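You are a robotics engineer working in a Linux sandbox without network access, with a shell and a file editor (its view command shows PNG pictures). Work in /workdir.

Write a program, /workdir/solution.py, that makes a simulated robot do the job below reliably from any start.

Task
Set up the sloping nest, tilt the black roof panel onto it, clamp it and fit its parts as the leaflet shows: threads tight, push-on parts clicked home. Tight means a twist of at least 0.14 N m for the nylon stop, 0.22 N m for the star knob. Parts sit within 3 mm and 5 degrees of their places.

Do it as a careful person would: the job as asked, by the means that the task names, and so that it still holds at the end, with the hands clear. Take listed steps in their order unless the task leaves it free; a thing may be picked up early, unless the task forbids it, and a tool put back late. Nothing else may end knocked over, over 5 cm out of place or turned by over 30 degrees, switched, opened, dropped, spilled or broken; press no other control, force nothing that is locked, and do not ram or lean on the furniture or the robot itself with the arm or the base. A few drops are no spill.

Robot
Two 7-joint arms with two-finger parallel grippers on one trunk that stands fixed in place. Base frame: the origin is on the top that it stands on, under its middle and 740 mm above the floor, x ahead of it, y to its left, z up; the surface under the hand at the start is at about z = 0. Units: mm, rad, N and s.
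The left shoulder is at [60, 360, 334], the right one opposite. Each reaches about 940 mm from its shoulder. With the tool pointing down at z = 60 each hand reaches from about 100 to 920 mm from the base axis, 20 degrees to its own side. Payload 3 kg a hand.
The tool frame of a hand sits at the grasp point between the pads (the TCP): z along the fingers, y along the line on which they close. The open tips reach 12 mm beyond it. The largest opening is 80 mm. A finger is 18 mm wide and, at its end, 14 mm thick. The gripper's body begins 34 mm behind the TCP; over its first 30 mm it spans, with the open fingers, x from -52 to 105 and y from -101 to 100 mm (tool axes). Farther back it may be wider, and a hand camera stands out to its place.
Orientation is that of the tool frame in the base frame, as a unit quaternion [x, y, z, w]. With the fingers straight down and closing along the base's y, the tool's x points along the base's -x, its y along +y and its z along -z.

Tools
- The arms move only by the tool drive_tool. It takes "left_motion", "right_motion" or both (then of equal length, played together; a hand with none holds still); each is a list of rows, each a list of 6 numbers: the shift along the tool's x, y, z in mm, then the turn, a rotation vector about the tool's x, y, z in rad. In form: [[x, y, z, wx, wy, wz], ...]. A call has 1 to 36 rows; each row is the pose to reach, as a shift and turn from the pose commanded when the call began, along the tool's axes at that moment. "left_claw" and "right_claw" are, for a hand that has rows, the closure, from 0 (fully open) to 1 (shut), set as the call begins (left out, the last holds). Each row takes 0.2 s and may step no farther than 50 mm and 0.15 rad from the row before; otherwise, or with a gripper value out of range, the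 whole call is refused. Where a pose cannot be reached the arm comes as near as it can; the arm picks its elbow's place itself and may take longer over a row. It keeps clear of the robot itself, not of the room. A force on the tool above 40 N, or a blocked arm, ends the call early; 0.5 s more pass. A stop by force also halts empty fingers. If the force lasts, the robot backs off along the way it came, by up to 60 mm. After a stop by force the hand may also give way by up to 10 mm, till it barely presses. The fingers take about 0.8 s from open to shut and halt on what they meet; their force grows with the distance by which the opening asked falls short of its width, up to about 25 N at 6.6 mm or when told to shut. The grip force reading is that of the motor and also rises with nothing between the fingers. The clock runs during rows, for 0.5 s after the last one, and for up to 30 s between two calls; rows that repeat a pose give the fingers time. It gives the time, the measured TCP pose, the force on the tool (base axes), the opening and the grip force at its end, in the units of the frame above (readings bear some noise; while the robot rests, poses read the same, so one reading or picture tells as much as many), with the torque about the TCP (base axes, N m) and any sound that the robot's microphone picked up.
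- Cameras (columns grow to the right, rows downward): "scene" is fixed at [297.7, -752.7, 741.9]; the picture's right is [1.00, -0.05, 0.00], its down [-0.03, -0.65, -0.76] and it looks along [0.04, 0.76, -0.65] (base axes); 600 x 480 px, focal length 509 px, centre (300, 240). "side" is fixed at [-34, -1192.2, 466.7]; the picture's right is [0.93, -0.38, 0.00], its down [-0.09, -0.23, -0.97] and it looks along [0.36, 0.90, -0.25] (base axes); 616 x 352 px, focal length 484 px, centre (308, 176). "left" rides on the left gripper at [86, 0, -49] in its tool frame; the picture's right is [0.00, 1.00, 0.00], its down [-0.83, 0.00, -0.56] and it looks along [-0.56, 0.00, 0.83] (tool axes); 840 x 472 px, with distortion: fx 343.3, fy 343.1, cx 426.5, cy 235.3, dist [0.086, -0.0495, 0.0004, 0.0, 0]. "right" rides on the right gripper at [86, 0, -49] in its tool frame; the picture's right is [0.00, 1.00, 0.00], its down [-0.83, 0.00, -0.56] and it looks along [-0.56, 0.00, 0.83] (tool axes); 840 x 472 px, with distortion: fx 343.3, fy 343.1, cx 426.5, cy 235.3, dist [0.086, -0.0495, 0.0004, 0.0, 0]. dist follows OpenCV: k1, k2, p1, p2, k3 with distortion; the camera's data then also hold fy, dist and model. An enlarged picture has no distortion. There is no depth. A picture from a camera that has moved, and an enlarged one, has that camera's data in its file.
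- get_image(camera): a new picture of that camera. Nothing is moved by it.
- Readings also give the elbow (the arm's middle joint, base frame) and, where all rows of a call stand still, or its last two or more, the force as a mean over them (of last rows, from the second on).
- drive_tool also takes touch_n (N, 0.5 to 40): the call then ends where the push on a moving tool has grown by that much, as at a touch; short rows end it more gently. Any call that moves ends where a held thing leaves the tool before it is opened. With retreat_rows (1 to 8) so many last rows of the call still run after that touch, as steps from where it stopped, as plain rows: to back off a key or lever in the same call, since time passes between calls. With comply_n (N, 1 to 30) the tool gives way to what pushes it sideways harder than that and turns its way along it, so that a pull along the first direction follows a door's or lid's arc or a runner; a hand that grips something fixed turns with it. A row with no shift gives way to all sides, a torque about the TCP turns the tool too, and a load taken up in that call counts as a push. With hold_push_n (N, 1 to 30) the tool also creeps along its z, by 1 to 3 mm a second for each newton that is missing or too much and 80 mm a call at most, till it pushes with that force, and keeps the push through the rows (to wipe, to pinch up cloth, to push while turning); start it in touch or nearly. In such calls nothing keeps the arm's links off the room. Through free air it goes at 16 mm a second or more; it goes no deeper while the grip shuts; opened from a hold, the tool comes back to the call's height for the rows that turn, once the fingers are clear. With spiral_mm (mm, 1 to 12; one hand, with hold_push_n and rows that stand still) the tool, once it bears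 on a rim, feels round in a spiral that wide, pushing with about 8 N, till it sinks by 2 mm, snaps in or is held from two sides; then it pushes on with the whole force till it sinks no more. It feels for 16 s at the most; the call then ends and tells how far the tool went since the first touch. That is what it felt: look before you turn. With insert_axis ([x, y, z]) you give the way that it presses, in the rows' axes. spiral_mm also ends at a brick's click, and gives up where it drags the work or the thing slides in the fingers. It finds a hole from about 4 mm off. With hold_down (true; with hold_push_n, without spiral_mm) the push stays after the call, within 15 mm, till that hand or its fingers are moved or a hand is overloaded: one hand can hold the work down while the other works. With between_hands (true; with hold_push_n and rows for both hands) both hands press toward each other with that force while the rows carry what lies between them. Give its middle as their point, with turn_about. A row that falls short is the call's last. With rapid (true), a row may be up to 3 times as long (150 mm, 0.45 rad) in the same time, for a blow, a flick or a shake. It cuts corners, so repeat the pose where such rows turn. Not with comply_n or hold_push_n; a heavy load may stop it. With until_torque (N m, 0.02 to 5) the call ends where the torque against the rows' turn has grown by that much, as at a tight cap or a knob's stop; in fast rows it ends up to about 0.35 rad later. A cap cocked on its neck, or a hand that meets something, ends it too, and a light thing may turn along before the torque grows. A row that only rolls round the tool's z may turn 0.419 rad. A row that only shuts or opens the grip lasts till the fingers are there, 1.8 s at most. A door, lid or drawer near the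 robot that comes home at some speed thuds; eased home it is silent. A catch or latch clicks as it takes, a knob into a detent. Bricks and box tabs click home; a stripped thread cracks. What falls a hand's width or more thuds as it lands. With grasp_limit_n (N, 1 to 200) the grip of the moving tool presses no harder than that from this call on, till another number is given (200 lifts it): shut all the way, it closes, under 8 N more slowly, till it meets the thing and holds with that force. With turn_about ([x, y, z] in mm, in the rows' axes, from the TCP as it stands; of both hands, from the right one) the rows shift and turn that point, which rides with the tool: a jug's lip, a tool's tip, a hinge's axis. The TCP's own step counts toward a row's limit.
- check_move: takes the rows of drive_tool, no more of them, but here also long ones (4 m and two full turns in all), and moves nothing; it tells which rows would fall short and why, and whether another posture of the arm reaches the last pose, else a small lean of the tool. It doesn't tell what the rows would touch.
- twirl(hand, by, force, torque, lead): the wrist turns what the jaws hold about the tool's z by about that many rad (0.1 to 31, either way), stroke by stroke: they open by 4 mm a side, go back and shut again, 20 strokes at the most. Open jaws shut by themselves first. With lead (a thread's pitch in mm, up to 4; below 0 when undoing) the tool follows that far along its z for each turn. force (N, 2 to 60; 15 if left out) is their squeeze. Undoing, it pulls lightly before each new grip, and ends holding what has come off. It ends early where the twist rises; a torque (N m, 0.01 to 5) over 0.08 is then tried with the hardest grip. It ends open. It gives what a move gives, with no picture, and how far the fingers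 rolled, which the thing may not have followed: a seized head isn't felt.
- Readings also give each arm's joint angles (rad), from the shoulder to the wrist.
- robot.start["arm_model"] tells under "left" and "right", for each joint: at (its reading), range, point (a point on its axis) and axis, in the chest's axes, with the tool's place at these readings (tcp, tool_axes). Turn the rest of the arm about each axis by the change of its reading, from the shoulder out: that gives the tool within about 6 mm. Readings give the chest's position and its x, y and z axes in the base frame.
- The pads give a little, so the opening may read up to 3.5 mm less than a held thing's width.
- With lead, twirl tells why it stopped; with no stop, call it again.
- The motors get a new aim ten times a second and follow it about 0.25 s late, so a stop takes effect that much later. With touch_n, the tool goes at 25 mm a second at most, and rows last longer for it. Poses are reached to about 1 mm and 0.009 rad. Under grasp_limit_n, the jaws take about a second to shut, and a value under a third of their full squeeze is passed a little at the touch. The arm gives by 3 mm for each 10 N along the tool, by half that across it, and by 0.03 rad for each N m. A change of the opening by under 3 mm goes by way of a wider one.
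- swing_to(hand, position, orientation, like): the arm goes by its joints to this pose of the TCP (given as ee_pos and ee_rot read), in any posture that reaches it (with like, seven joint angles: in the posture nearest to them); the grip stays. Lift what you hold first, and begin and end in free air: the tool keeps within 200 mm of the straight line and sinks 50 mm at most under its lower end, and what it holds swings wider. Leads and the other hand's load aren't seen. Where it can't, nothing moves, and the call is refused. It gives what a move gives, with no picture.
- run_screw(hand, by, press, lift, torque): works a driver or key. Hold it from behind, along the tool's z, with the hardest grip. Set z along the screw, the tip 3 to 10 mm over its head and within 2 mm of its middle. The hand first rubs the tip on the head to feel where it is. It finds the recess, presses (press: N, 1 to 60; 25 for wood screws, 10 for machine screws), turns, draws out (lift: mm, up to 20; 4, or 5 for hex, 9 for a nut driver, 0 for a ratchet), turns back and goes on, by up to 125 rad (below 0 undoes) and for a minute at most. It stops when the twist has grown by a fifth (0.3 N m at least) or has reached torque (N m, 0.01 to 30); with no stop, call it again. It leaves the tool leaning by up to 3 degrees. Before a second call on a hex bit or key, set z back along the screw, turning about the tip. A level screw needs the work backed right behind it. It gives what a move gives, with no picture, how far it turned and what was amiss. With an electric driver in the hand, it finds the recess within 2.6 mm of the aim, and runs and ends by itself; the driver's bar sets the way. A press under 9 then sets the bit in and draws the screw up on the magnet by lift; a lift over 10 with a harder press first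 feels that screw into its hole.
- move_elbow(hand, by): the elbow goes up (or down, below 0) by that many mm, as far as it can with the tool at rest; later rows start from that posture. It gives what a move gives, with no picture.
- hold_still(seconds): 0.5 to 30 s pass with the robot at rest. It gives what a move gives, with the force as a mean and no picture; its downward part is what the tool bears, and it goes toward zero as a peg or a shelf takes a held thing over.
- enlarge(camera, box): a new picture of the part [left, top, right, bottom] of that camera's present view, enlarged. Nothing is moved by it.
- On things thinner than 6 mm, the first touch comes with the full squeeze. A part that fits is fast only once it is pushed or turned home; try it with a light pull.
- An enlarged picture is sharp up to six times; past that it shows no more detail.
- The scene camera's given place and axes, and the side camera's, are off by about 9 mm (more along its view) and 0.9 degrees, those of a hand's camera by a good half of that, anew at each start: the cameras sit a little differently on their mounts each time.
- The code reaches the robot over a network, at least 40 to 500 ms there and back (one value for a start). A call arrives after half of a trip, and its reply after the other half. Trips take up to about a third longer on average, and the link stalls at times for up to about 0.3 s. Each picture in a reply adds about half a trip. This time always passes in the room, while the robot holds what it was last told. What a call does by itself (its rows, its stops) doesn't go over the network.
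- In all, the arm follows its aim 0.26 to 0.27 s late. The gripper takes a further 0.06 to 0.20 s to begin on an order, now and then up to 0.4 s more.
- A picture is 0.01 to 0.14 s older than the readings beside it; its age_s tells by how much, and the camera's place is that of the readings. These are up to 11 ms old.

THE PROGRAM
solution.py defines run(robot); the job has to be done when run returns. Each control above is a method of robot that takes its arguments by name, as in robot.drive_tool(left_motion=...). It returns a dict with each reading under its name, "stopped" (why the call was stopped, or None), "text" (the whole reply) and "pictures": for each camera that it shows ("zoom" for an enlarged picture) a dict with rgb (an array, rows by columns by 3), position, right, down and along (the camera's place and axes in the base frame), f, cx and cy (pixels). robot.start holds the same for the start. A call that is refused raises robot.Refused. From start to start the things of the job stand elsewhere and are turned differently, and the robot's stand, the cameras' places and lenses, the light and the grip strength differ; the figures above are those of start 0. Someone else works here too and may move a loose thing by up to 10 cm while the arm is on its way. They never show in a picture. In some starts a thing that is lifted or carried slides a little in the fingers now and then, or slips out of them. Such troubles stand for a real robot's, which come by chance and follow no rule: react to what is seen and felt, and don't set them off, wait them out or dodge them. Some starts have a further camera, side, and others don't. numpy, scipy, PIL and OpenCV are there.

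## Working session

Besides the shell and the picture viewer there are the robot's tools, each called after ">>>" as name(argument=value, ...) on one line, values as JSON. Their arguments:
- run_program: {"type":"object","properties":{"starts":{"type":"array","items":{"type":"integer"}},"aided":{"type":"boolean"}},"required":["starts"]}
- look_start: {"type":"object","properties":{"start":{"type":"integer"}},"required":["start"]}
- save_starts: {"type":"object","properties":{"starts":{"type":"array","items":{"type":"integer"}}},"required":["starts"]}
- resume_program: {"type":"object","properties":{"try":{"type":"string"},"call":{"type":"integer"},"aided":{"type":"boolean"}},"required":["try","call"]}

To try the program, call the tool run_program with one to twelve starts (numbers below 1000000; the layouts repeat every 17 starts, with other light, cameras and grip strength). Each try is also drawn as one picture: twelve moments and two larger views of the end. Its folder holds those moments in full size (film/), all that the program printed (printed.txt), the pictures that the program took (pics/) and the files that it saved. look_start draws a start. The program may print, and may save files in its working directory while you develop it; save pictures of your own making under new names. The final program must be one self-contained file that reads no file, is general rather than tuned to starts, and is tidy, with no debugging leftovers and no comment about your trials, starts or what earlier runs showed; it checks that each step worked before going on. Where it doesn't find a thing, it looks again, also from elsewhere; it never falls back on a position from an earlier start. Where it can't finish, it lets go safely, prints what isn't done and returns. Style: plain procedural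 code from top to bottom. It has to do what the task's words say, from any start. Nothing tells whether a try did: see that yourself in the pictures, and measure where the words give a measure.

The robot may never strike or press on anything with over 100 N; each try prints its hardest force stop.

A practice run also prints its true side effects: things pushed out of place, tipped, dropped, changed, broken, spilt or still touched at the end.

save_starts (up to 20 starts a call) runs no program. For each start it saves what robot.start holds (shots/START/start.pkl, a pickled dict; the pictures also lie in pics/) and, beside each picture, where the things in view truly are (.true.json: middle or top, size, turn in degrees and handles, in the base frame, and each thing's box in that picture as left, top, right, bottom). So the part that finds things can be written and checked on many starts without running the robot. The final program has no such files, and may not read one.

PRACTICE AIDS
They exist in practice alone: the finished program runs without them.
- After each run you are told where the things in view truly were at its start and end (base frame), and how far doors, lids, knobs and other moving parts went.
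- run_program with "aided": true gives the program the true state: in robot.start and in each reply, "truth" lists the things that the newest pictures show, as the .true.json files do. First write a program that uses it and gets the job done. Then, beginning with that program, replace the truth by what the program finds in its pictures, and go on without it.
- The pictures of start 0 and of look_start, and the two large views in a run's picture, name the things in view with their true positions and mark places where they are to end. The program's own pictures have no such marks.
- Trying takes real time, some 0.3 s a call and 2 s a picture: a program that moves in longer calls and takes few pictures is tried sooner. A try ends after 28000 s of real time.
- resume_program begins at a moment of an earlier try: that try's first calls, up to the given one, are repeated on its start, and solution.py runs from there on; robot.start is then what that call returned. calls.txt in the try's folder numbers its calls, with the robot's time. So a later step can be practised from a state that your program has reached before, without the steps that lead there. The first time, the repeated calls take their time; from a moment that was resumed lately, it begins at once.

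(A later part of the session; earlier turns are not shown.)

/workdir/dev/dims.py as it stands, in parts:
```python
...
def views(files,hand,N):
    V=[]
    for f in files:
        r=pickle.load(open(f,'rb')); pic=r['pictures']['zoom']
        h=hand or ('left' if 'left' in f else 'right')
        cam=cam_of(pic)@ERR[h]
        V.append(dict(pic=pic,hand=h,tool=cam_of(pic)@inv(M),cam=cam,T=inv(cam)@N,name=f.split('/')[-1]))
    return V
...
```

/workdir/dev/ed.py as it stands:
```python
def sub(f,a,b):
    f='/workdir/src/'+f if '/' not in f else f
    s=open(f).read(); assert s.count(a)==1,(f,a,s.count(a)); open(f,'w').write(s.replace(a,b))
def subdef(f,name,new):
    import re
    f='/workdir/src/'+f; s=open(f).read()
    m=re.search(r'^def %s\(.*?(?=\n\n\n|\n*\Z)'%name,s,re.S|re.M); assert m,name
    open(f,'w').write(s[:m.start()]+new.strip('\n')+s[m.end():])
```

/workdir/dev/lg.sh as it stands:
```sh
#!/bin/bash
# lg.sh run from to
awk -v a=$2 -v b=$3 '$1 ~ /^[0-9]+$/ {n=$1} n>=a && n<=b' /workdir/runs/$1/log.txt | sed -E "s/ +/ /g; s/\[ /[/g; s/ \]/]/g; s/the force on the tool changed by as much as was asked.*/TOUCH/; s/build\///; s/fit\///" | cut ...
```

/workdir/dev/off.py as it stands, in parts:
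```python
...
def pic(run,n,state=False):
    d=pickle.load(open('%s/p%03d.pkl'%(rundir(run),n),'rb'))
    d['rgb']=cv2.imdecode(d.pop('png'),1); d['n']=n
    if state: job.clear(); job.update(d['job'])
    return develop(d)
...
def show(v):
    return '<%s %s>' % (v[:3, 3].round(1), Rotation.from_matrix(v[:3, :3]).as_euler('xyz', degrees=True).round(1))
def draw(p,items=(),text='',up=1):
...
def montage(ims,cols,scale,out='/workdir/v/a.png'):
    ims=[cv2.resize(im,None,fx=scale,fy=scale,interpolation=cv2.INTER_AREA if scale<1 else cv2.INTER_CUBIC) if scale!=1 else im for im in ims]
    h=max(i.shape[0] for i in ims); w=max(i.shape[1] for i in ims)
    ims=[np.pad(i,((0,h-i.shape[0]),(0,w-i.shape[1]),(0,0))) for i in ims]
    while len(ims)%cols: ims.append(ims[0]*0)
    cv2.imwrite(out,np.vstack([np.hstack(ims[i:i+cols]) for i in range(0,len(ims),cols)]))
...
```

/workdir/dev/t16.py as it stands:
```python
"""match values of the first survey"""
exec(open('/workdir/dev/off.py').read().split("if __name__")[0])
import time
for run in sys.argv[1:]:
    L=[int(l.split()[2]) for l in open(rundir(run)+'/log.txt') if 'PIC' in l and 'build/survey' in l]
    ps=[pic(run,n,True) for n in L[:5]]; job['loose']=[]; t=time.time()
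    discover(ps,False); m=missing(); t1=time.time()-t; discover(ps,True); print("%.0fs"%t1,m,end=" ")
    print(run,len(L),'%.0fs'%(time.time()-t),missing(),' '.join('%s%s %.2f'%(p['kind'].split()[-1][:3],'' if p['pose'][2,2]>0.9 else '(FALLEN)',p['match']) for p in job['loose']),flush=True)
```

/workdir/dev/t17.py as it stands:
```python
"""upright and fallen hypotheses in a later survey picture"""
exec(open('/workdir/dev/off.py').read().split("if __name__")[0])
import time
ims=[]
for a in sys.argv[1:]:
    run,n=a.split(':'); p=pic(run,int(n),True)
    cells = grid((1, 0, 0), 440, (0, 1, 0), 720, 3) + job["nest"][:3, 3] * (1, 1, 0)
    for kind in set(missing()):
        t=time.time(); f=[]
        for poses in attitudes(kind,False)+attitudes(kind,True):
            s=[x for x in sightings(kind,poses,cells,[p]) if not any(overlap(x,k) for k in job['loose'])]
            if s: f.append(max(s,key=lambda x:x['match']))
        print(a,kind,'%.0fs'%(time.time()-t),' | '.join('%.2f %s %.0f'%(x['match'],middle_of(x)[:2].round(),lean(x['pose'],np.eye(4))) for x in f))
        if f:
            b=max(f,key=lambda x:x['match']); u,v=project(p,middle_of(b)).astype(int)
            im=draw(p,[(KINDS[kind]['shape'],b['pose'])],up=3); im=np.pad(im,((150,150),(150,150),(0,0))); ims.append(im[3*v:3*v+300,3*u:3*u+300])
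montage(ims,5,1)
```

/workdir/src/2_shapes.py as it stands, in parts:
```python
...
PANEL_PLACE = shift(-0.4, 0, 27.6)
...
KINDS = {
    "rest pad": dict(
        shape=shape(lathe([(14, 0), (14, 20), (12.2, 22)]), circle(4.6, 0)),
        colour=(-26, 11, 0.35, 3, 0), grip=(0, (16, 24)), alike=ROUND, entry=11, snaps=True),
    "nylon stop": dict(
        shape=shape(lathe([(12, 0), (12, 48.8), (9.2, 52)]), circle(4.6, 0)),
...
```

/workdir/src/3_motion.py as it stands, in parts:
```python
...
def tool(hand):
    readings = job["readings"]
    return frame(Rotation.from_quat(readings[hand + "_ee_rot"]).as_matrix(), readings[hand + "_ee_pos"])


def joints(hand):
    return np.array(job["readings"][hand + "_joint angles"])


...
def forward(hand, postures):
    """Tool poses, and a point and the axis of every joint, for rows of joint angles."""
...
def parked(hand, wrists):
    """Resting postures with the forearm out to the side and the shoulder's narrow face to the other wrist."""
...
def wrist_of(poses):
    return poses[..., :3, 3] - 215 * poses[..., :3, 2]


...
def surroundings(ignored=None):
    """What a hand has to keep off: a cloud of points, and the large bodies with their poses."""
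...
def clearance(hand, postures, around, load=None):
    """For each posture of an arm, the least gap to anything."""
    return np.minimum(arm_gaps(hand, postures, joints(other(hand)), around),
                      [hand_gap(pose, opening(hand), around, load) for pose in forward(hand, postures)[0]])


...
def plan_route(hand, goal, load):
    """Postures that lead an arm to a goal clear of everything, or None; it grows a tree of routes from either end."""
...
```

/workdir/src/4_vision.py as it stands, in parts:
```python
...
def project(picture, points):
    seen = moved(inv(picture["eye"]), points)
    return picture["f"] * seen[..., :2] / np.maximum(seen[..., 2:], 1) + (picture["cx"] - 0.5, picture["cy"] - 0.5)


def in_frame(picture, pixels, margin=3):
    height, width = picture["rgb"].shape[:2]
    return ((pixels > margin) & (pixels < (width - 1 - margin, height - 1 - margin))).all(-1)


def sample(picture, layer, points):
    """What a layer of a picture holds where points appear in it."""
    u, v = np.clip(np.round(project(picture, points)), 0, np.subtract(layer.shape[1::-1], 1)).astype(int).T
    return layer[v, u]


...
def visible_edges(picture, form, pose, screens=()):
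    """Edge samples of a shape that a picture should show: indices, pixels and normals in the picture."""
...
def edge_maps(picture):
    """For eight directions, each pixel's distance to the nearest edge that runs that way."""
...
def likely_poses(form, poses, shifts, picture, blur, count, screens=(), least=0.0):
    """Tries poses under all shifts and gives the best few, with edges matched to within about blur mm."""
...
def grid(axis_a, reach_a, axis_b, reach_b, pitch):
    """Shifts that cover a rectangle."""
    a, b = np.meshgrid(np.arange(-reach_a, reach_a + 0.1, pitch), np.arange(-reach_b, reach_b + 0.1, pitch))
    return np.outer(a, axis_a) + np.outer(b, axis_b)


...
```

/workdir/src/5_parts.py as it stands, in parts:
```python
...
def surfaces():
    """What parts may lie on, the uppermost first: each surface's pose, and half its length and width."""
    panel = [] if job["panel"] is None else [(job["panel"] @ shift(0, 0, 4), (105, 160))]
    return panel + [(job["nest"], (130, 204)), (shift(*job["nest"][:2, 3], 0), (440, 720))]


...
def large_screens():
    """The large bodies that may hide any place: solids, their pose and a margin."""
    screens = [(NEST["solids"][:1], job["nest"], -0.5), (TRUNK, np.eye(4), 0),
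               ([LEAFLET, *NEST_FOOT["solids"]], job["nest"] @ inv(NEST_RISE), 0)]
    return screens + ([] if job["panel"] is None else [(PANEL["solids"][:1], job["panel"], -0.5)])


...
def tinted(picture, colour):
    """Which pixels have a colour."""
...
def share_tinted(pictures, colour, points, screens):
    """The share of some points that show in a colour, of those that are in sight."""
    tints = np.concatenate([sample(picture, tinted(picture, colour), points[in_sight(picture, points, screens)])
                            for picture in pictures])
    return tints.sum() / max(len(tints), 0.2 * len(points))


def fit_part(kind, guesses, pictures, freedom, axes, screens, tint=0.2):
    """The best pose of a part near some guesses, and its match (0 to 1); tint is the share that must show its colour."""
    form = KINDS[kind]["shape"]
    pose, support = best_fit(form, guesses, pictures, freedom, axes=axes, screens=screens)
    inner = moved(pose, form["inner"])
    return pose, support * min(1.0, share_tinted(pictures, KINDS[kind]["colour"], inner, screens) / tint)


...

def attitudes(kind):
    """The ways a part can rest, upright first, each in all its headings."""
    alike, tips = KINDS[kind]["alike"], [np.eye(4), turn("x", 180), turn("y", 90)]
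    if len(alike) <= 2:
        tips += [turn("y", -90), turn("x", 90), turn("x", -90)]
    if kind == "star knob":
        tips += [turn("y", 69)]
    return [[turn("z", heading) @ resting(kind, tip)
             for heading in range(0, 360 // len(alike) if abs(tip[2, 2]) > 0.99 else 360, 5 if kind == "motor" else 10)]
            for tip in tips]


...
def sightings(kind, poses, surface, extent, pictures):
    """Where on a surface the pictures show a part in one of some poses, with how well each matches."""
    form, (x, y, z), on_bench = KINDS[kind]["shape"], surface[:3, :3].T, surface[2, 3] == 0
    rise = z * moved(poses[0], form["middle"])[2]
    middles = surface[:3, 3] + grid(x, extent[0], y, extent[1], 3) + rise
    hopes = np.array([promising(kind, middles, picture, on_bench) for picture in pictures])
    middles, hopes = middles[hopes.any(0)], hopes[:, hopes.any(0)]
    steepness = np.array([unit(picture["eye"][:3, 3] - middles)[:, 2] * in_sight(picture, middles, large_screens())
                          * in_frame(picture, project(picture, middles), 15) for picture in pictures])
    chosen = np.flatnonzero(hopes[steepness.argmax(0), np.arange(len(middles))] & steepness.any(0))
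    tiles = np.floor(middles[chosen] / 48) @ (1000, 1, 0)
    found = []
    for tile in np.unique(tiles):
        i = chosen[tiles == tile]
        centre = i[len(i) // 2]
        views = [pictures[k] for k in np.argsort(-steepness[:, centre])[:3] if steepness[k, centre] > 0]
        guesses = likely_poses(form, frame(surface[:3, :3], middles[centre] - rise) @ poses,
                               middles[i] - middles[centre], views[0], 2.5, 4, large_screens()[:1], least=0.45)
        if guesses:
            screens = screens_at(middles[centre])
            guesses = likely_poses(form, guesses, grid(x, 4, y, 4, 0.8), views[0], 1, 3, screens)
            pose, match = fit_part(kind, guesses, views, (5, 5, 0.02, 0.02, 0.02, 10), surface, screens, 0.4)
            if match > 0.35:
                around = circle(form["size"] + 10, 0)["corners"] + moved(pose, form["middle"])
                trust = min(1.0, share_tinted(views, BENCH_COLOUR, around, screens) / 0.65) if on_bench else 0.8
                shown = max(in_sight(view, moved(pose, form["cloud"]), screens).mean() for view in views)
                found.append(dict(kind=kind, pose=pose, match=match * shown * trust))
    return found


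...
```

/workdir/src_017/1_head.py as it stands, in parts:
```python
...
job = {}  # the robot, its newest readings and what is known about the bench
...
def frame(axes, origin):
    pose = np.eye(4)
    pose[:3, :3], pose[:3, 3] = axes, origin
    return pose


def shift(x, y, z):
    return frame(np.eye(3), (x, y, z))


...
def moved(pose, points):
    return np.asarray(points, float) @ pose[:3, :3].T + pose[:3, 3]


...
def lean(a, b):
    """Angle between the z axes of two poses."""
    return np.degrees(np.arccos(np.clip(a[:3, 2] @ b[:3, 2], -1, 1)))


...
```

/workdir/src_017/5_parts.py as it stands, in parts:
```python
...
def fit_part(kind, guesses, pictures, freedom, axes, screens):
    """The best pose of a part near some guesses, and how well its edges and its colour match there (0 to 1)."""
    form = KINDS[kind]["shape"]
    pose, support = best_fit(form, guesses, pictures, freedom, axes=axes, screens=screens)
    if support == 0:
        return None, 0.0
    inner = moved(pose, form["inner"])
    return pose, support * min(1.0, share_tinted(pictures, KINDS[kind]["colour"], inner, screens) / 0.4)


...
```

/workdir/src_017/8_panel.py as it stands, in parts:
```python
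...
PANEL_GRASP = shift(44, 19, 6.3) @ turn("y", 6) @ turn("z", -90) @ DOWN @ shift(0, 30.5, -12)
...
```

```bash
cd /workdir; grep -E "SURVEY|TRUTH|DROP|   confirm|GAVE" runs/018_start13/log.txt | sed -E "s/ +/ /g; s/\[ /[/g; s/ \]/]/g; s/np.float64//g" | awk '/DROP/{c=7} c-->0' | cut -c1-260; grep -E "PIC" runs/018_start13/log.txt | awk '($1>80 && $1<90)||($1>480 && $1<500)||($1>638&&$1<700)||($1>822&&$1<860){printf "%s:%s%s ",$1,$3,($4~/pick/?"p":"")}'
```

```text
 DROP rest pad [219.2 80.6 144.8] ['heard: thud']
 SURVEY ['rest pad'] 1s [('{rest pad <[125.9 67.9 14.] [-176.3 90. 167.2]>}', (0.84))]
 TRUTH [{'centre': [259.0, 308.0, 11.0], 'size': [28.0, 28.0, 22.0], 'yaw': -121.0, 'tilt': 0}, {'centre': [288.0, 223.0, 11.0], 'size': [28.0, 28.0, 22.0], 'yaw': -71.0, 'tilt': 0}, {'centre': [290.0, 117.0, 11.0], 'size': [28.0, 28.0, 22.0], 'yaw': -106.0, '
 confirm rest pad 0.0 0.0
 SURVEY ['rest pad'] 0s [('{rest pad <[203.4 268.6 0.1] [0. 0. -0.9]>}', (0.84))]
 TRUTH [{'centre': [259.0, 308.0, 11.0], 'size': [28.0, 28.0, 22.0], 'yaw': -121.0, 'tilt': 0}, {'centre': [204.0, 268.0, 11.0], 'size': [28.0, 28.0, 22.0], 'yaw': -44.0, 'tilt': 0}, {'centre': [290.0, 117.0, 11.0], 'size': [28.0, 28.0, 22.0], 'yaw': -106.0, '
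 confirm rest pad 0.95 0.7
 DROP nylon stop [128.4 28.2 124.5] []
 SURVEY ['nylon stop'] 4s [('{nylon stop <[246.9 -104.8 12.] [-12.9 90. 123.8]>}', (0.8))]
 TRUTH [{'centre': [312.0, 170.0, 81.0], 'size': [24.0, 24.0, 52.0], 'yaw': -44.0, 'tilt': 30}, {'centre': [228.0, -87.0, 12.0], 'size': [24.0, 24.0, 52.0], 'yaw': 47.0, 'tilt': 90}]
 confirm nylon stop 0.79 0.69
 confirm nylon stop 0.85 0.56
 DROP panel
 confirm clamp bar 0.84 0.67
 confirm clamp bar 0.93 0.72
 confirm clamp bar 0.83 0.65
 DROP clamp bar [145.9 -189.9 175.1] []
 SURVEY ['clamp bar'] 1s [('{clamp bar <[177.1 -205.8 0.1] [0. -0. -118.1]>}', (0.87))]
 TRUTH [{'centre': [408.0, 275.0, 148.0], 'size': [54.0, 22.0, 14.0], 'yaw': 89.0, 'tilt': 30}, {'centre': [176.0, -206.0, 7.0], 'size': [54.0, 22.0, 14.0], 'yaw': -28.0, 'tilt': 0}]
 confirm clamp bar 0.98 0.77
 confirm clamp bar 0.87 0.68
 confirm star knob 0.71 0.18
 confirm star knob 0.86 0.11
 DROP rail buffer [281.6 -131.9 195.6] ['heard: thud']
 SURVEY ['rail buffer'] 0s [('{rail buffer <[301. -153.7 0.1] [0. 0. 0.3]>}', (0.58))]
 TRUTH [{'centre': [294.0, -149.0, 8.0], 'size': [16.0, 16.0, 34.0], 'yaw': -127.0, 'tilt': 90}, {'centre': [317.0, -121.0, 17.0], 'size': [16.0, 16.0, 34.0], 'yaw': -113.0, 'tilt': 0}]
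 confirm rail buffer 0.23 0.3
 SURVEY ['rail buffer'] 1s [('{rail buffer <[306.5 -158.2 8.] [168.4 90. -48.5]>}', (0.73))]
 TRUTH [{'centre': [294.0, -149.0, 8.0], 'size': [16.0, 16.0, 34.0], 'yaw': -127.0, 'tilt': 90}, {'centre': [317.0, -121.0, 17.0], 'size': [16.0, 16.0, 34.0], 'yaw': -113.0, 'tilt': 0}]
 confirm rail buffer 0.87 0.57
 DROP rail buffer [204. -56.5 206.4] ['heard: thud']
 SURVEY ['rail buffer'] 0s [('{rail buffer <[193.8 -68.9 0.1] [-0. 0. 0.7]>}', (0.57))]
 TRUTH [{'centre': [192.0, -78.0, 8.0], 'size': [16.0, 16.0, 34.0], 'yaw': 158.0, 'tilt': 90}, {'centre': [340.0, 211.0, 119.0], 'size': [16.0, 16.0, 34.0], 'yaw': -103.0, 'tilt': 30}]
 confirm rail buffer 0.17 0.19
 SURVEY ['rail buffer'] 0s [('{rail buffer <[185.7 -94. 8.] [176.3 90. -115.6]>}', (0.8))]
 TRUTH [{'centre': [192.0, -78.0, 8.0], 'size': [16.0, 16.0, 34.0], 'yaw': 158.0, 'tilt': 90}, {'centre': [340.0, 211.0, 119.0], 'size': [16.0, 16.0, 34.0], 'yaw': -103.0, 'tilt': 30}]
 confirm rail buffer 0.86 0.62
 DROP rail slider [416.9 -396.9 159.3] ['heard: thud']
 SURVEY ['rail slider'] 1s [('{rail slider <[266.6 -378.8 -0.] [-0. -0. 89.1]>}', (0.64))]
 TRUTH [{'centre': [365.0, 211.0, 135.0], 'size': [16.0, 44.0, 36.0], 'yaw': 90.0, 'tilt': 30}, {'centre': [267.0, -389.0, 8.0], 'size': [16.0, 44.0, 36.0], 'yaw': 88.0, 'tilt': 95}]
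 confirm rail slider 0.45 0.24
 SURVEY ['rail slider'] 1s [('{rail slider <[267.3 -378.3 0.] [0. 0. 88.4]>}', (0.63))]
 TRUTH [{'centre': [365.0, 211.0, 135.0], 'size': [16.0, 44.0, 36.0], 'yaw': 90.0, 'tilt': 30}, {'centre': [267.0, -389.0, 8.0], 'size': [16.0, 44.0, 36.0], 'yaw': 88.0, 'tilt': 95}]
 confirm rail slider 0.51 0.32
 DROP drain spout [422.7 -242.4 175.8] ['heard: thud']
 SURVEY ['drain spout'] 1s [('{drain spout <[426.4 -244.9 34.1] [-180. -0. 10.]>}', (0.47))]
 TRUTH [{'centre': [384.0, -199.0, 17.0], 'size': [19.0, 19.0, 34.0], 'yaw': -103.0, 'tilt': 0}]
 confirm drain spout 0.83 0.24
 confirm drain spout 0.3 0.21
 SURVEY ['drain spout'] 1s [('{drain spout <[426.8 -244.8 34.1] [-180. -0. 10.]>}', (0.46))]
 TRUTH [{'centre': [342.0, 168.0, 120.0], 'size': [19.0, 19.0, 34.0], 'yaw': 42.0, 'tilt': 30}]
85:21 89:22p 485:72 491:73p 495:74 643:95 651:96p 663:97 670:98p 680:99 684:100p 687:101 691:102p 694:103 827:123 831:124p 840:125 847:126 854:127p 857:128 
```

```bash
cd /workdir; python dev/off.py 018_start13 3 0.75 21 95 100 123 127 72 
```

```text
(no output)
```

View /workdir/v/a.png

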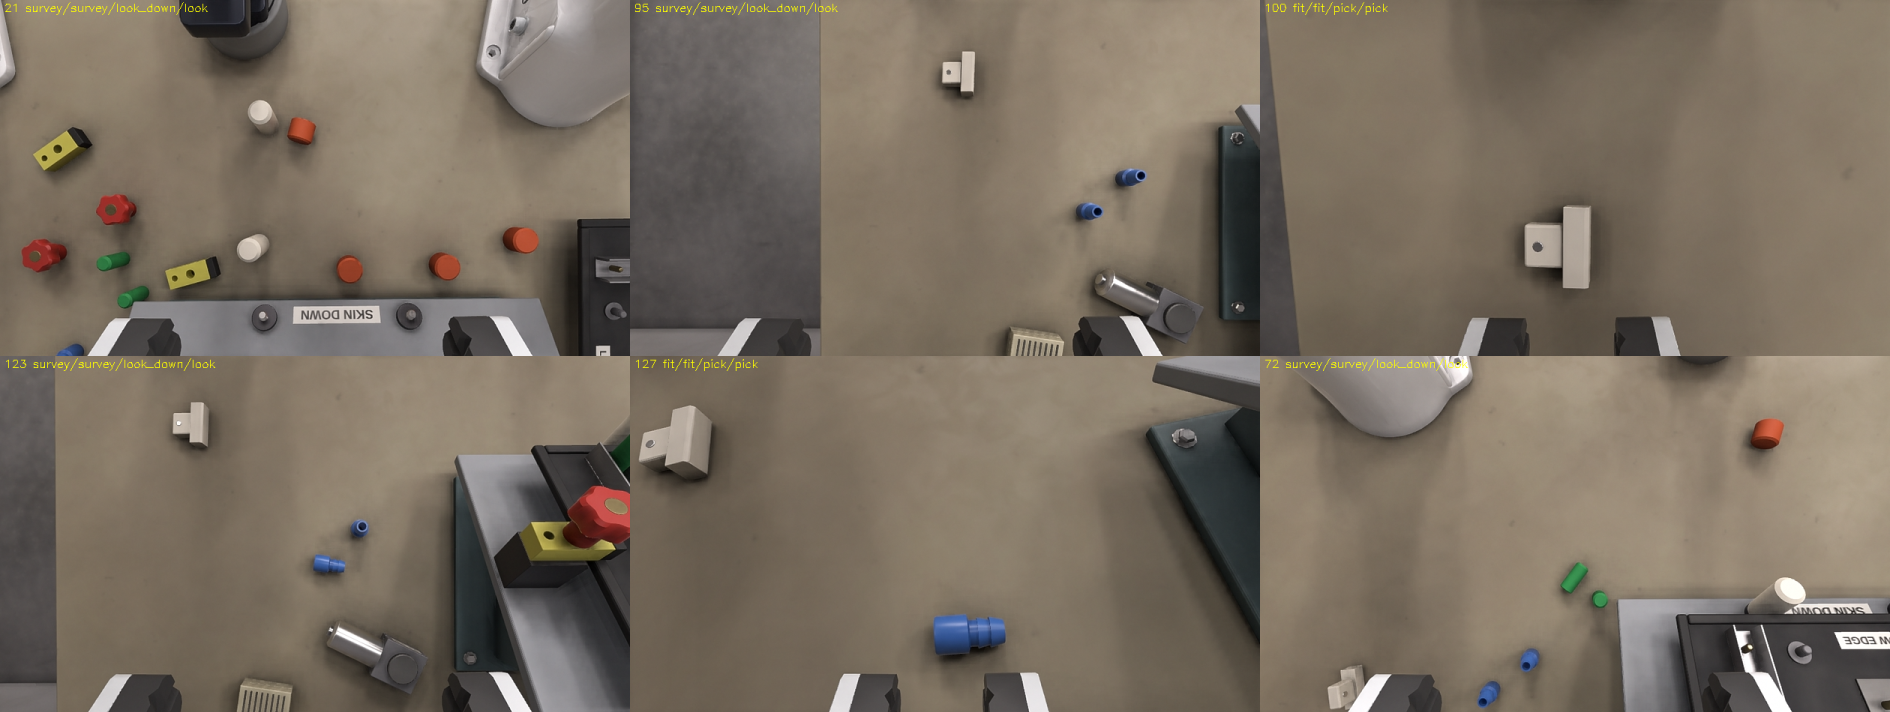

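```bash
cd /workdir; cat > /tmp/e7.py <<'EOF'
exec(open('/workdir/dev/ed.py').read())
sub('5_parts.py','''    inner = moved(pose, form["inner"])
    return pose, support *''','''    if support == 0:
        return pose, 0.0
    inner = moved(pose, form["inner"])
    return pose, support *''')
sub('/workdir/dev/t17.py','attitudes(kind,False)+attitudes(kind,True)','attitudes(kind)')
sub('/workdir/dev/t17.py','sightings(kind,poses,cells,[p])','sightings(kind,poses,*surfaces()[-1],[p])')
EOF
python /tmp/e7.py; python dev/t17.py 018_start13:{95,123,126,128,72} | grep -v "rest pad"; cat > /tmp/t.py <<'EOF'
exec(open('/workdir/dev/off.py').read().split("if __name__")[0])
ims=[]
for n,kind,c in ((127,'drain spout',(425,-240)),(123,'drain spout',(425,-240)),(100,'rail slider',(267,-389)),(95,'rail slider',(267,-389))):
    p=pic('018_start13',n,True); form=KINDS[kind]['shape']
    g=likely_poses(form,shift(*c,0)@attitudes(kind)[2],grid((1,0,0),15,(0,1,0),15,1),p,1,4)
    pose,m=fit_part(kind,g,[p],(5,5,1,5,5,10),np.eye(4),[]); pose0,m0=fit_part(kind,g,[p],(5,5,.02,.02,.02,10),np.eye(4),[])
    print(n,show(pose),lean(pose,np.eye(4)),m,m0,share_tinted([p],KINDS[kind]['colour'],moved(pose,form['inner']),[]))
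    u,v=project(p,moved(pose,form['middle'])).astype(int)
    im=draw(p,[(form,pose0)],up=3); im=np.pad(im,((200,200),(200,200),(0,0))); ims.append(im[3*v:3*v+400,3*u:3*u+400])
montage(ims,4,1)
EOF
python /tmp/t.py
```

```text
018_start13:95 rail slider 10s 0.64 [ 267. -379.] 0 | 0.57 [ 278. -378.] 180 | 0.82 [ 267. -389.] 90 | 0.82 [ 267. -389.] 90 | 0.55 [ 271. -389.] 90 | 0.55 [ 271. -389.] 90
018_start13:123 drain spout 1s 0.47 [ 426. -245.] 180 | 0.45 [ 424. -233.] 90
018_start13:126 drain spout 0s 
018_start13:128 drain spout 1s 0.46 [ 427. -245.] 180 | 0.45 [ 436. -228.] 90
018_start13:72 rail buffer 0s 0.58 [ 301. -154.] 0 | 0.60 [ 302. -154.] 180 | 0.69 [ 294. -149.] 90
127 <[ 421.6 -249.4    9.5] [-30.6  89.4  50.3]> 89.45114074417052 0.6856427528129746 0.7037984204950077 1.0
123 <[ 421.8 -249.5    9.5] [ 173.    89.5 -106.1]> 90.45469361138947 0.43349057023064685 0.4686089364972684 1.0
100 <[ 267.9 -370.4    8.2] [137.2  86.8  44.4]> 92.32255550617326 0.808539603960396 0.6566236068895643 0.84821427
95 <[ 267.5 -370.4    8.7] [-168.1   86.7  100.1]> 93.21667316215607 0.8527640264026403 0.8173151088929218 0.73214287
```

View /workdir/v/a.png

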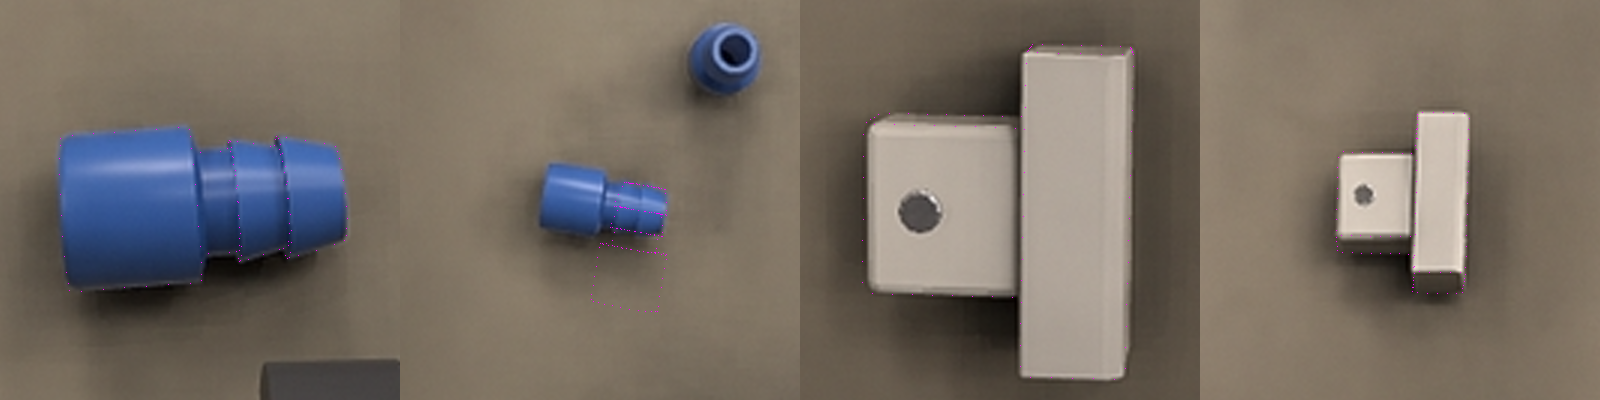

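```bash
cd /workdir; cat > /tmp/e8.py <<'EOF'
exec(open('/workdir/dev/ed.py').read())
subdef('4_vision.py','likely_poses','''
def likely_poses(form, poses, shifts, picture, blur, count, screens=(), least=0.0, mask=None):
    """Tries poses under all shifts and gives the best few: edges within about blur mm, and the inside on a mask."""
    maps, ranked = edge_maps(picture), []
    for pose in poses:
        i, _, normals = visible_edges(picture, form, pose, screens)
        if len(i) < 12:
            continue
        some = slice(None, None, 1 + len(i) // 200)
        i, bins = i[some], np.round(np.arctan2(normals[some, 1], normals[some, 0]) * 8 / np.pi).astype(int) % 8
        pixels = project(picture, moved(pose, form["point"][i]) + shifts[:, None])
        inside = in_frame(picture, pixels)
        u, v = np.moveaxis(np.round(pixels * inside[..., None]).astype(int), -1, 0)
        spread = blur * picture["f"] / norm(moved(pose, form["middle"]) - picture["eye"][:3, 3])
        scores = (inside / (1 + (np.minimum(maps[bins, v, u], 99) / spread) ** 2)) @ form["weight"][i]
        scores /= form["weight"][i].sum()
        if scores.max() > least:
            if mask is not None:
                inner = moved(pose, form["inner"][::1 + len(form["inner"]) // 40])
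                scores *= 0.5 + sample(picture, mask, inner + shifts[:, None]).mean(0)
            ranked.append((scores.max(), shift(*shifts[scores.argmax()]) @ pose))
    return [pose for _, pose in sorted(ranked, key=lambda entry: -entry[0])[:count]]
''')
sub('5_parts.py','''        guesses = likely_poses(form, frame(surface[:3, :3], middles[centre] - rise) @ poses,
                               middles[i] - middles[centre], views[0], 2.5, 4, large_screens()[:1], least=0.45)
''','''        mask = tinted(views[0], KINDS[kind]["colour"])
        guesses = likely_poses(form, frame(surface[:3, :3], middles[centre] - rise) @ poses,
                               middles[i] - middles[centre], views[0], 2.5, 6, large_screens()[:1], 0.45, mask)
''')
sub('5_parts.py','views[0], 1, 3, screens)','views[0], 1, 3, screens, mask=mask)')
EOF
python /tmp/e8.py; export OMP_NUM_THREADS=1 OPENBLAS_NUM_THREADS=1; python dev/t16.py 017_start1 017_start107 017_start114 017_start116 018_start13 >/tmp/a.txt & python dev/t17.py 018_start13:{95,123,128,72} $(grep -E "PIC" runs/018_start13/log.txt | awk '($1>860 && $1<960 && $4~/survey/){printf "018_start13:%s ",$3}') | grep -v "rest pad"; wait; cat /tmp/a.txt
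```

```text
018_start13:95 rail slider 10s 0.63 [ 267. -379.] 0 | 0.48 [ 275. -379.] 180 | 0.83 [ 267. -389.] 90 | 0.82 [ 267. -389.] 90 | 0.53 [ 278. -379.] 90 | 0.54 [ 271. -389.] 90
018_start13:123 drain spout 1s 0.47 [ 427. -241.] 180 | 0.45 [ 424. -233.] 90
018_start13:128 drain spout 1s 0.42 [ 423. -240.] 180 | 0.45 [ 424. -232.] 90
018_start13:72 rail buffer 1s 0.58 [ 301. -154.] 0 | 0.60 [ 302. -154.] 180 | 0.69 [ 294. -149.] 90
018_start13:130 drain spout 1s 0.45 [ 427. -241.] 180 | 0.46 [ 424. -233.] 90
018_start13:132 drain spout 1s 0.45 [ 425. -233.] 90
018_start13:134 drain spout 1s 0.46 [ 424. -233.] 90
018_start13:136 drain spout 1s 0.36 [ 427. -241.] 0 | 0.46 [ 426. -240.] 180 | 0.48 [ 424. -233.] 90
018_start13:138 drain spout 1s 0.42 [ 422. -243.] 0 | 0.43 [ 422. -243.] 180 | 0.45 [ 424. -233.] 90
018_start13:140 drain spout 1s 0.38 [ 423. -240.] 180 | 0.43 [ 430. -243.] 90
018_start13:142 drain spout 1s 0.46 [ 427. -241.] 180 | 0.53 [ 419. -240.] 90
018_start13:144 drain spout 1s 0.40 [ 422. -240.] 180 | 0.46 [ 424. -233.] 90
018_start13:146 drain spout 1s 0.43 [ 423. -240.] 180 | 0.45 [ 424. -233.] 90
22s [] 017_start1 5 22s [] mot 0.64 box 0.85 kno 0.75 kno 0.71 pad 0.77 pad 0.75 pad 0.74 pad 0.73 sto 0.70 sto 0.64 bar 0.77 bar 0.72 spo 0.66 spo 0.61 buf 0.86 buf 0.79 sli 0.66 sli 0.63
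22s ['drain spout'] 017_start107 5 23s [] mot 0.62 box 0.88 kno 0.76 kno 0.75 pad 0.83 pad 0.83 pad 0.80 pad 0.78 sto 0.79 sto 0.76 bar 0.81 bar 0.76 spo 0.55 buf 0.81 buf 0.72 sli 0.62 sli 0.62 spo 0.48
21s ['drain spout', 'drain spout'] 017_start114 5 22s [] mot 0.69 box 0.79 kno 0.74 kno 0.73 pad 0.79 pad 0.79 pad 0.78 pad 0.69 sto 0.75 sto 0.69 bar 0.78 bar 0.73 buf 0.82 buf 0.81 sli 0.68 sli 0.61 spo 0.49 spo 0.42
24s [] 017_start116 5 24s [] mot 0.61 box 0.88 kno 0.76 kno 0.75 pad 0.81 pad 0.79 pad 0.76 pad 0.76 sto 0.74 sto 0.72 bar 0.80 bar 0.79 spo 0.58 spo 0.54 buf 0.84 buf 0.76 sli 0.65 sli 0.62Traceback (most recent call last):
  File "/workdir/dev/t16.py", line 7, in <module>
    discover(ps,False); m=missing(); t1=time.time()-t; discover(ps,True); print("%.0fs"%t1,m,end=" ")
    ~~~~~~~~^^^^^^^^^^
  File "/workdir/src/5_parts.py", line 161, in discover
    found = [part for poses, surface in cases for part in sightings(kind, poses, *surface, pictures)
                                                          ~~~~~~~~~^^^^^^^^^^^^^^^^^^^^^^^^^^^^^^^^^
  File "/workdir/src/5_parts.py", line 119, in sightings
    chosen = np.flatnonzero(hopes[steepness.argmax(0), np.arange(len(middles))] & steepness.any(0))
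                                  ~~~~~~~~~~~~~~~~^^^
ValueError: attempt to get argmax of an empty sequence
```

```bash
cd /workdir; cat > /tmp/e9.py <<'EOF'
exec(open('/workdir/dev/ed.py').read())
import re
old=re.search(r'^def likely_poses\(.*?(?=\n\n\n)',open('/workdir/src_017/4_vision.py').read(),re.S|re.M).group(0)
subdef('4_vision.py','likely_poses',old)
sub('5_parts.py','''        mask = tinted(views[0], KINDS[kind]["colour"])
''','')
sub('5_parts.py','2.5, 6, large_screens()[:1], 0.45, mask)','2.5, 4, large_screens()[:1], least=0.45)')
sub('5_parts.py','views[0], 1, 3, screens, mask=mask)','views[0], 1, 3, screens)')
EOF
python /tmp/e9.py; grep -E "SURVEY|DROP|   confirm|PIC.*pick" runs/018_start6/log.txt | sed -E "s/ +/ /g; s/\[ /[/g; s/ \]/]/g; s/np.float64//g" | cut -c1-150 | head -40; dev/lg.sh 018_start6 415 440 250
```

```text
75 PIC 20 fit/fit/pick/pick
 confirm rest pad 0.84 0.47
 DROP rest pad [194.2 208.4 141.9] ['heard: thud']
 SURVEY ['rest pad'] 0s [('{rest pad <[133.2 228.5 0.1] [-0. -0. -1.4]>}', (0.67))]
94 PIC 22 fit/fit/pick/pick
 confirm rest pad 0.82 0.6
119 PIC 25 fit/fit/pick/pick
 confirm rest pad 0.85 0.48
145 PIC 28 fit/fit/pick/pick
 confirm rest pad 0.67 0.56
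192 PIC 33 fit/fit/pick/pick
 confirm rest pad 0.64 0.7
245 PIC 38 fit/fit/pick/pick
 confirm rest pad 0.66 0.76
251 PIC 39 fit/fit/pick/pick
 confirm rest pad 0.82 0.65
272 PIC 42 fit/fit/pick/pick
 confirm rest pad 0.81 0.5
 DROP rest pad [166.4 61.8 123.2] ['heard: thud']
 SURVEY ['rest pad'] 0s [('{rest pad <[177.1 41.2 0.1] [-0. -0. 2.]>}', (0.61))]
290 PIC 44 fit/fit/pick/pick
 confirm rest pad 0.61 0.76
294 PIC 45 fit/fit/pick/pick
 confirm rest pad 0.89 0.49
315 PIC 47 fit/fit/pick/pick
 confirm rest pad 0.57 0.74
322 PIC 48 fit/fit/pick/pick
 confirm rest pad 0.49 0.59
329 PIC 49 fit/fit/pick/pick
 confirm rest pad 0.78 0.56
347 PIC 51 fit/fit/pick/pick
 confirm rest pad 0.84 0.64
369 PIC 54 fit/fit/pick/pick
 confirm nylon stop 0.93 0.6
400 PIC 57 fit/fit/pick/pick
 confirm nylon stop 0.74 0.62
415 1018.4 fasten/insert/drive r {'touch_n': 4} [309.9 79.8 87.6] F [0. 0.7 -1.2] M [-0.03 -0.04 0.02] w 23.0 39.3 ['stopped in row 7 (right hand): TOUCH
 h touch <[0.4 -0.2 4.1] [0. -0.1 -0.1]>
416 1020.5 fasten/insert/stay r {'hold_push_n': 10} [309.8 79.8 87.6] F [3.6 -2. -11.1] M [0.06 0.01 -0.03] w 23.0 38.2 
 h push <[0.3 -0.2 4.2] [0. -0.1 0.4]>
417 1022.2 fasten/set_fingers/stay r {'right_claw': 0.58} [309.8 79.7 87.4] F [-0.5 0.6 -0.3] M [-0.02 -0.01 -0.02] w 33.8 0.0 
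 = plan_strokes None 0.1s
418 1024.2 fasten/tighten/reach/drive r [312.8 80.2 80.6] F [-0.7 0.5 -0.4] M [0.05 0.03 0.01] w 33.8 0.1 
419 1025.2 fasten/tighten/reach/drive r [310.9 79.4 83.9] F [0.5 0.1 0.8] M [0. -0. 0.01] w 33.8 0.0 
420 1078.2 fit/fasten/tighten r {'by': 12.57, 'force': 20, 'torque': 0.2, 'lead': 1.25} [311.3 80.2 81.6] F [-0.7 -0.7 0.6] M [-0. -0.01 -0.02] w 36.4 0.0 ['fingers rolled: 12.566', 'strokes: 5']
 h twirl <[-0.2 -1.2 -1.9] [-0.1 0.1 -0.5]>
421 1079.3 fasten/tighten/reach/drive r [310.9 78.9 83.6] F [-0.1 -0.5 0.8] M [-0. -0.03 -0.01] w 36.4 0.1 
422 1116.9 fit/fasten/tighten r {'by': 12.57, 'force': 20, 'torque': 0.2, 'lead': 1.25} [311.8 80.7 83.4] F [1. 0.3 -0.9] M [-0.01 0.01 0.02] w 36.2 0.1 ['fingers rolled: 5.777', 'strokes: 4', 'stopped: the twist at the wrist rose to the torque asked
 h twirl <[-0.9 -0.1 -0.6] [-0.4 0.1 64.3]>
423 1129.1 fit/fasten/tighten r {'by': 0.5, 'force': 20, 'torque': 0.2, 'lead': 1.25} [312. 80.6 83.1] F [0.8 -0.2 0.7] M [0.01 -0. -0.01] w 36.7 0.0 ['fingers rolled: 0.017', 'strokes: 2', 'stopped: the twist at the wrist rose to the torque asked fo
 h twirl <[-0.6 0.8 -1.] [-0.2 0.5 -2.6]>
424 1130.6 fasten/withdraw/drive r [304.3 80.1 96.2] F [-0.2 -0.6 -0.2] M [0.01 -0.01 -0.] w 36.7 0.0 
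425 1132.3 fasten/withdraw/drive r [295.3 81.3 135.8] F [0.1 0.3 0.2] M [0.03 -0.03 0.04] w 36.7 0.1 
426 PIC 59 fit
 seen nylon stop 0 > 0.93 []
427 1134.8 lift_panel/make_room/travel/swing r [385.3 5.2 161.2] F [0.7 7.8 2.8] M [-0.17 -0. 0.05] w 29.0 0.1 ['stopped (right hand): the force on the tool passed its limit at 40 N (the readings are from after the stop); t']
428 1136.2 lift_panel/make_room/travel/swing r [387. 3.5 162.4] F [0.3 3.8 -1.2] M [-0.24 -0.02 0.04] w 24.9 0.1 ['stopped (right hand): the force on the tool passed its limit at 54 N (the readings are from after the stop); t']
429 1138.1 stand_clear/travel/swing l [236.6 948.5 318.3] F [0.1 -0.7 -0.1] M [0. 0.01 0.02] w 80.1 0.1 
430 1139.5 stand_clear/travel/swing r [388.9 1.2 163.1] F [1.2 5.9 5.1] M [-0.33 -0. -0.] w 18.3 0.0 ['stopped (right hand): the force on the tool passed its limit at 44 N (the readings are from after the stop); t']
431 1141.0 stand_clear/travel/swing r [389.8 0.9 164.1] F [1.5 14.1 3.4] M [-0.24 0.09 0.1] w 16.9 0.1 ['stopped (right hand): the force on the tool passed its limit at 60 N (the readings are from after the stop); t']
```

```bash
cd /workdir; tail -8 runs/018_start6/calls.txt | cut -c1-400; cat > /tmp/t.py <<'EOF'
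exec(open('/workdir/dev/off.py').read().split("if __name__")[0])
p=pic('018_start6',59,True); hand='right'
goal=parked(hand,wrist_of(job["nest"] @ PANEL_PLACE @ PANEL_GRASP))[0]
print(joints(hand),goal,show(tool(hand)),show(forward(hand,joints(hand))[0][0]))
r=plan_route(hand,goal,None); print(r)
Q=np.linspace(joints(hand),r[0],41); c=clearance(hand,Q,surroundings())
for q,g in list(zip(Q,c))[:24:2]: print(q,show(forward(hand,q)[0][0]),round(g,1))
EOF
python /tmp/t.py
```

```text
424 1130.6 s drive_tool
425 1132.3 s drive_tool
426 1132.6 s enlarge
427 1134.8 s swing_to
428 1136.2 s swing_to
429 1138.1 s swing_to
430 1139.5 s swing_to
431 1141.0 s swing_to
[ 1.86  0.24 -0.73  2.46 -0.87  0.41  1.14] [ 0.65 -0.5  -1.9   1.9   0.    1.   -0.8 ] <[295.3  81.3 135.8] [-157.8   20.  -129.4]> <[295.1  82.  136.2] [-157.7   20.1 -129.3]>
[array([ 0.65, -0.5 , -1.9 ,  1.9 ,  0.  ,  1.  , -0.8 ])]
[ 1.86  0.24 -0.73  2.46 -0.87  0.41  1.14] <[295.1  82.  136.2] [-157.7   20.1 -129.3]> 51.4
[ 1.8   0.2  -0.78  2.44 -0.82  0.44  1.04] <[354.3  65.  162.9] [-157.7   20.6 -133.9]> 44.6
[ 1.74  0.17 -0.84  2.41 -0.78  0.47  0.95] <[411.1  38.3 189.1] [-157.9   20.9 -138.6]> 38.4
[ 1.68  0.13 -0.9   2.38 -0.74  0.5   0.85] <[464.1   2.4 214.3] [-158.3   20.9 -143.3]> 28.7
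[ 1.62  0.09 -0.96  2.35 -0.69  0.53  0.75] <[512.  -41.9 238.2] [-159.    20.7 -148.1]> 52.3
[ 1.56  0.05 -1.02  2.32 -0.65  0.56  0.65] <[553.7 -93.5 260.5] [-160.    20.4 -152.9]> 49.9
[ 1.5   0.02 -1.08  2.29 -0.61  0.59  0.56] <[ 588.2 -151.5  280.8] [-161.3   19.9 -157.7]> 72.8
[ 1.44 -0.02 -1.14  2.27 -0.56  0.62  0.46] <[ 614.8 -214.6  299.1] [-162.8   19.3 -162.3]> 89.6
[ 1.38 -0.06 -1.2   2.24 -0.52  0.65  0.36] <[ 632.9 -281.6  315. ] [-164.5   18.6 -166.9]> 90.1
[ 1.32 -0.09 -1.25  2.21 -0.48  0.68  0.27] <[ 642.2 -351.   328.6] [-166.5   18.  -171.4]> 99.0
[ 1.26 -0.13 -1.31  2.18 -0.43  0.71  0.17] <[ 642.6 -421.6  339.7] [-168.7   17.3 -175.7]> 99.0
[ 1.19 -0.17 -1.37  2.15 -0.39  0.74  0.07] <[ 634.  -492.1  348.2] [-171.1   16.7 -179.8]> 99.0
```

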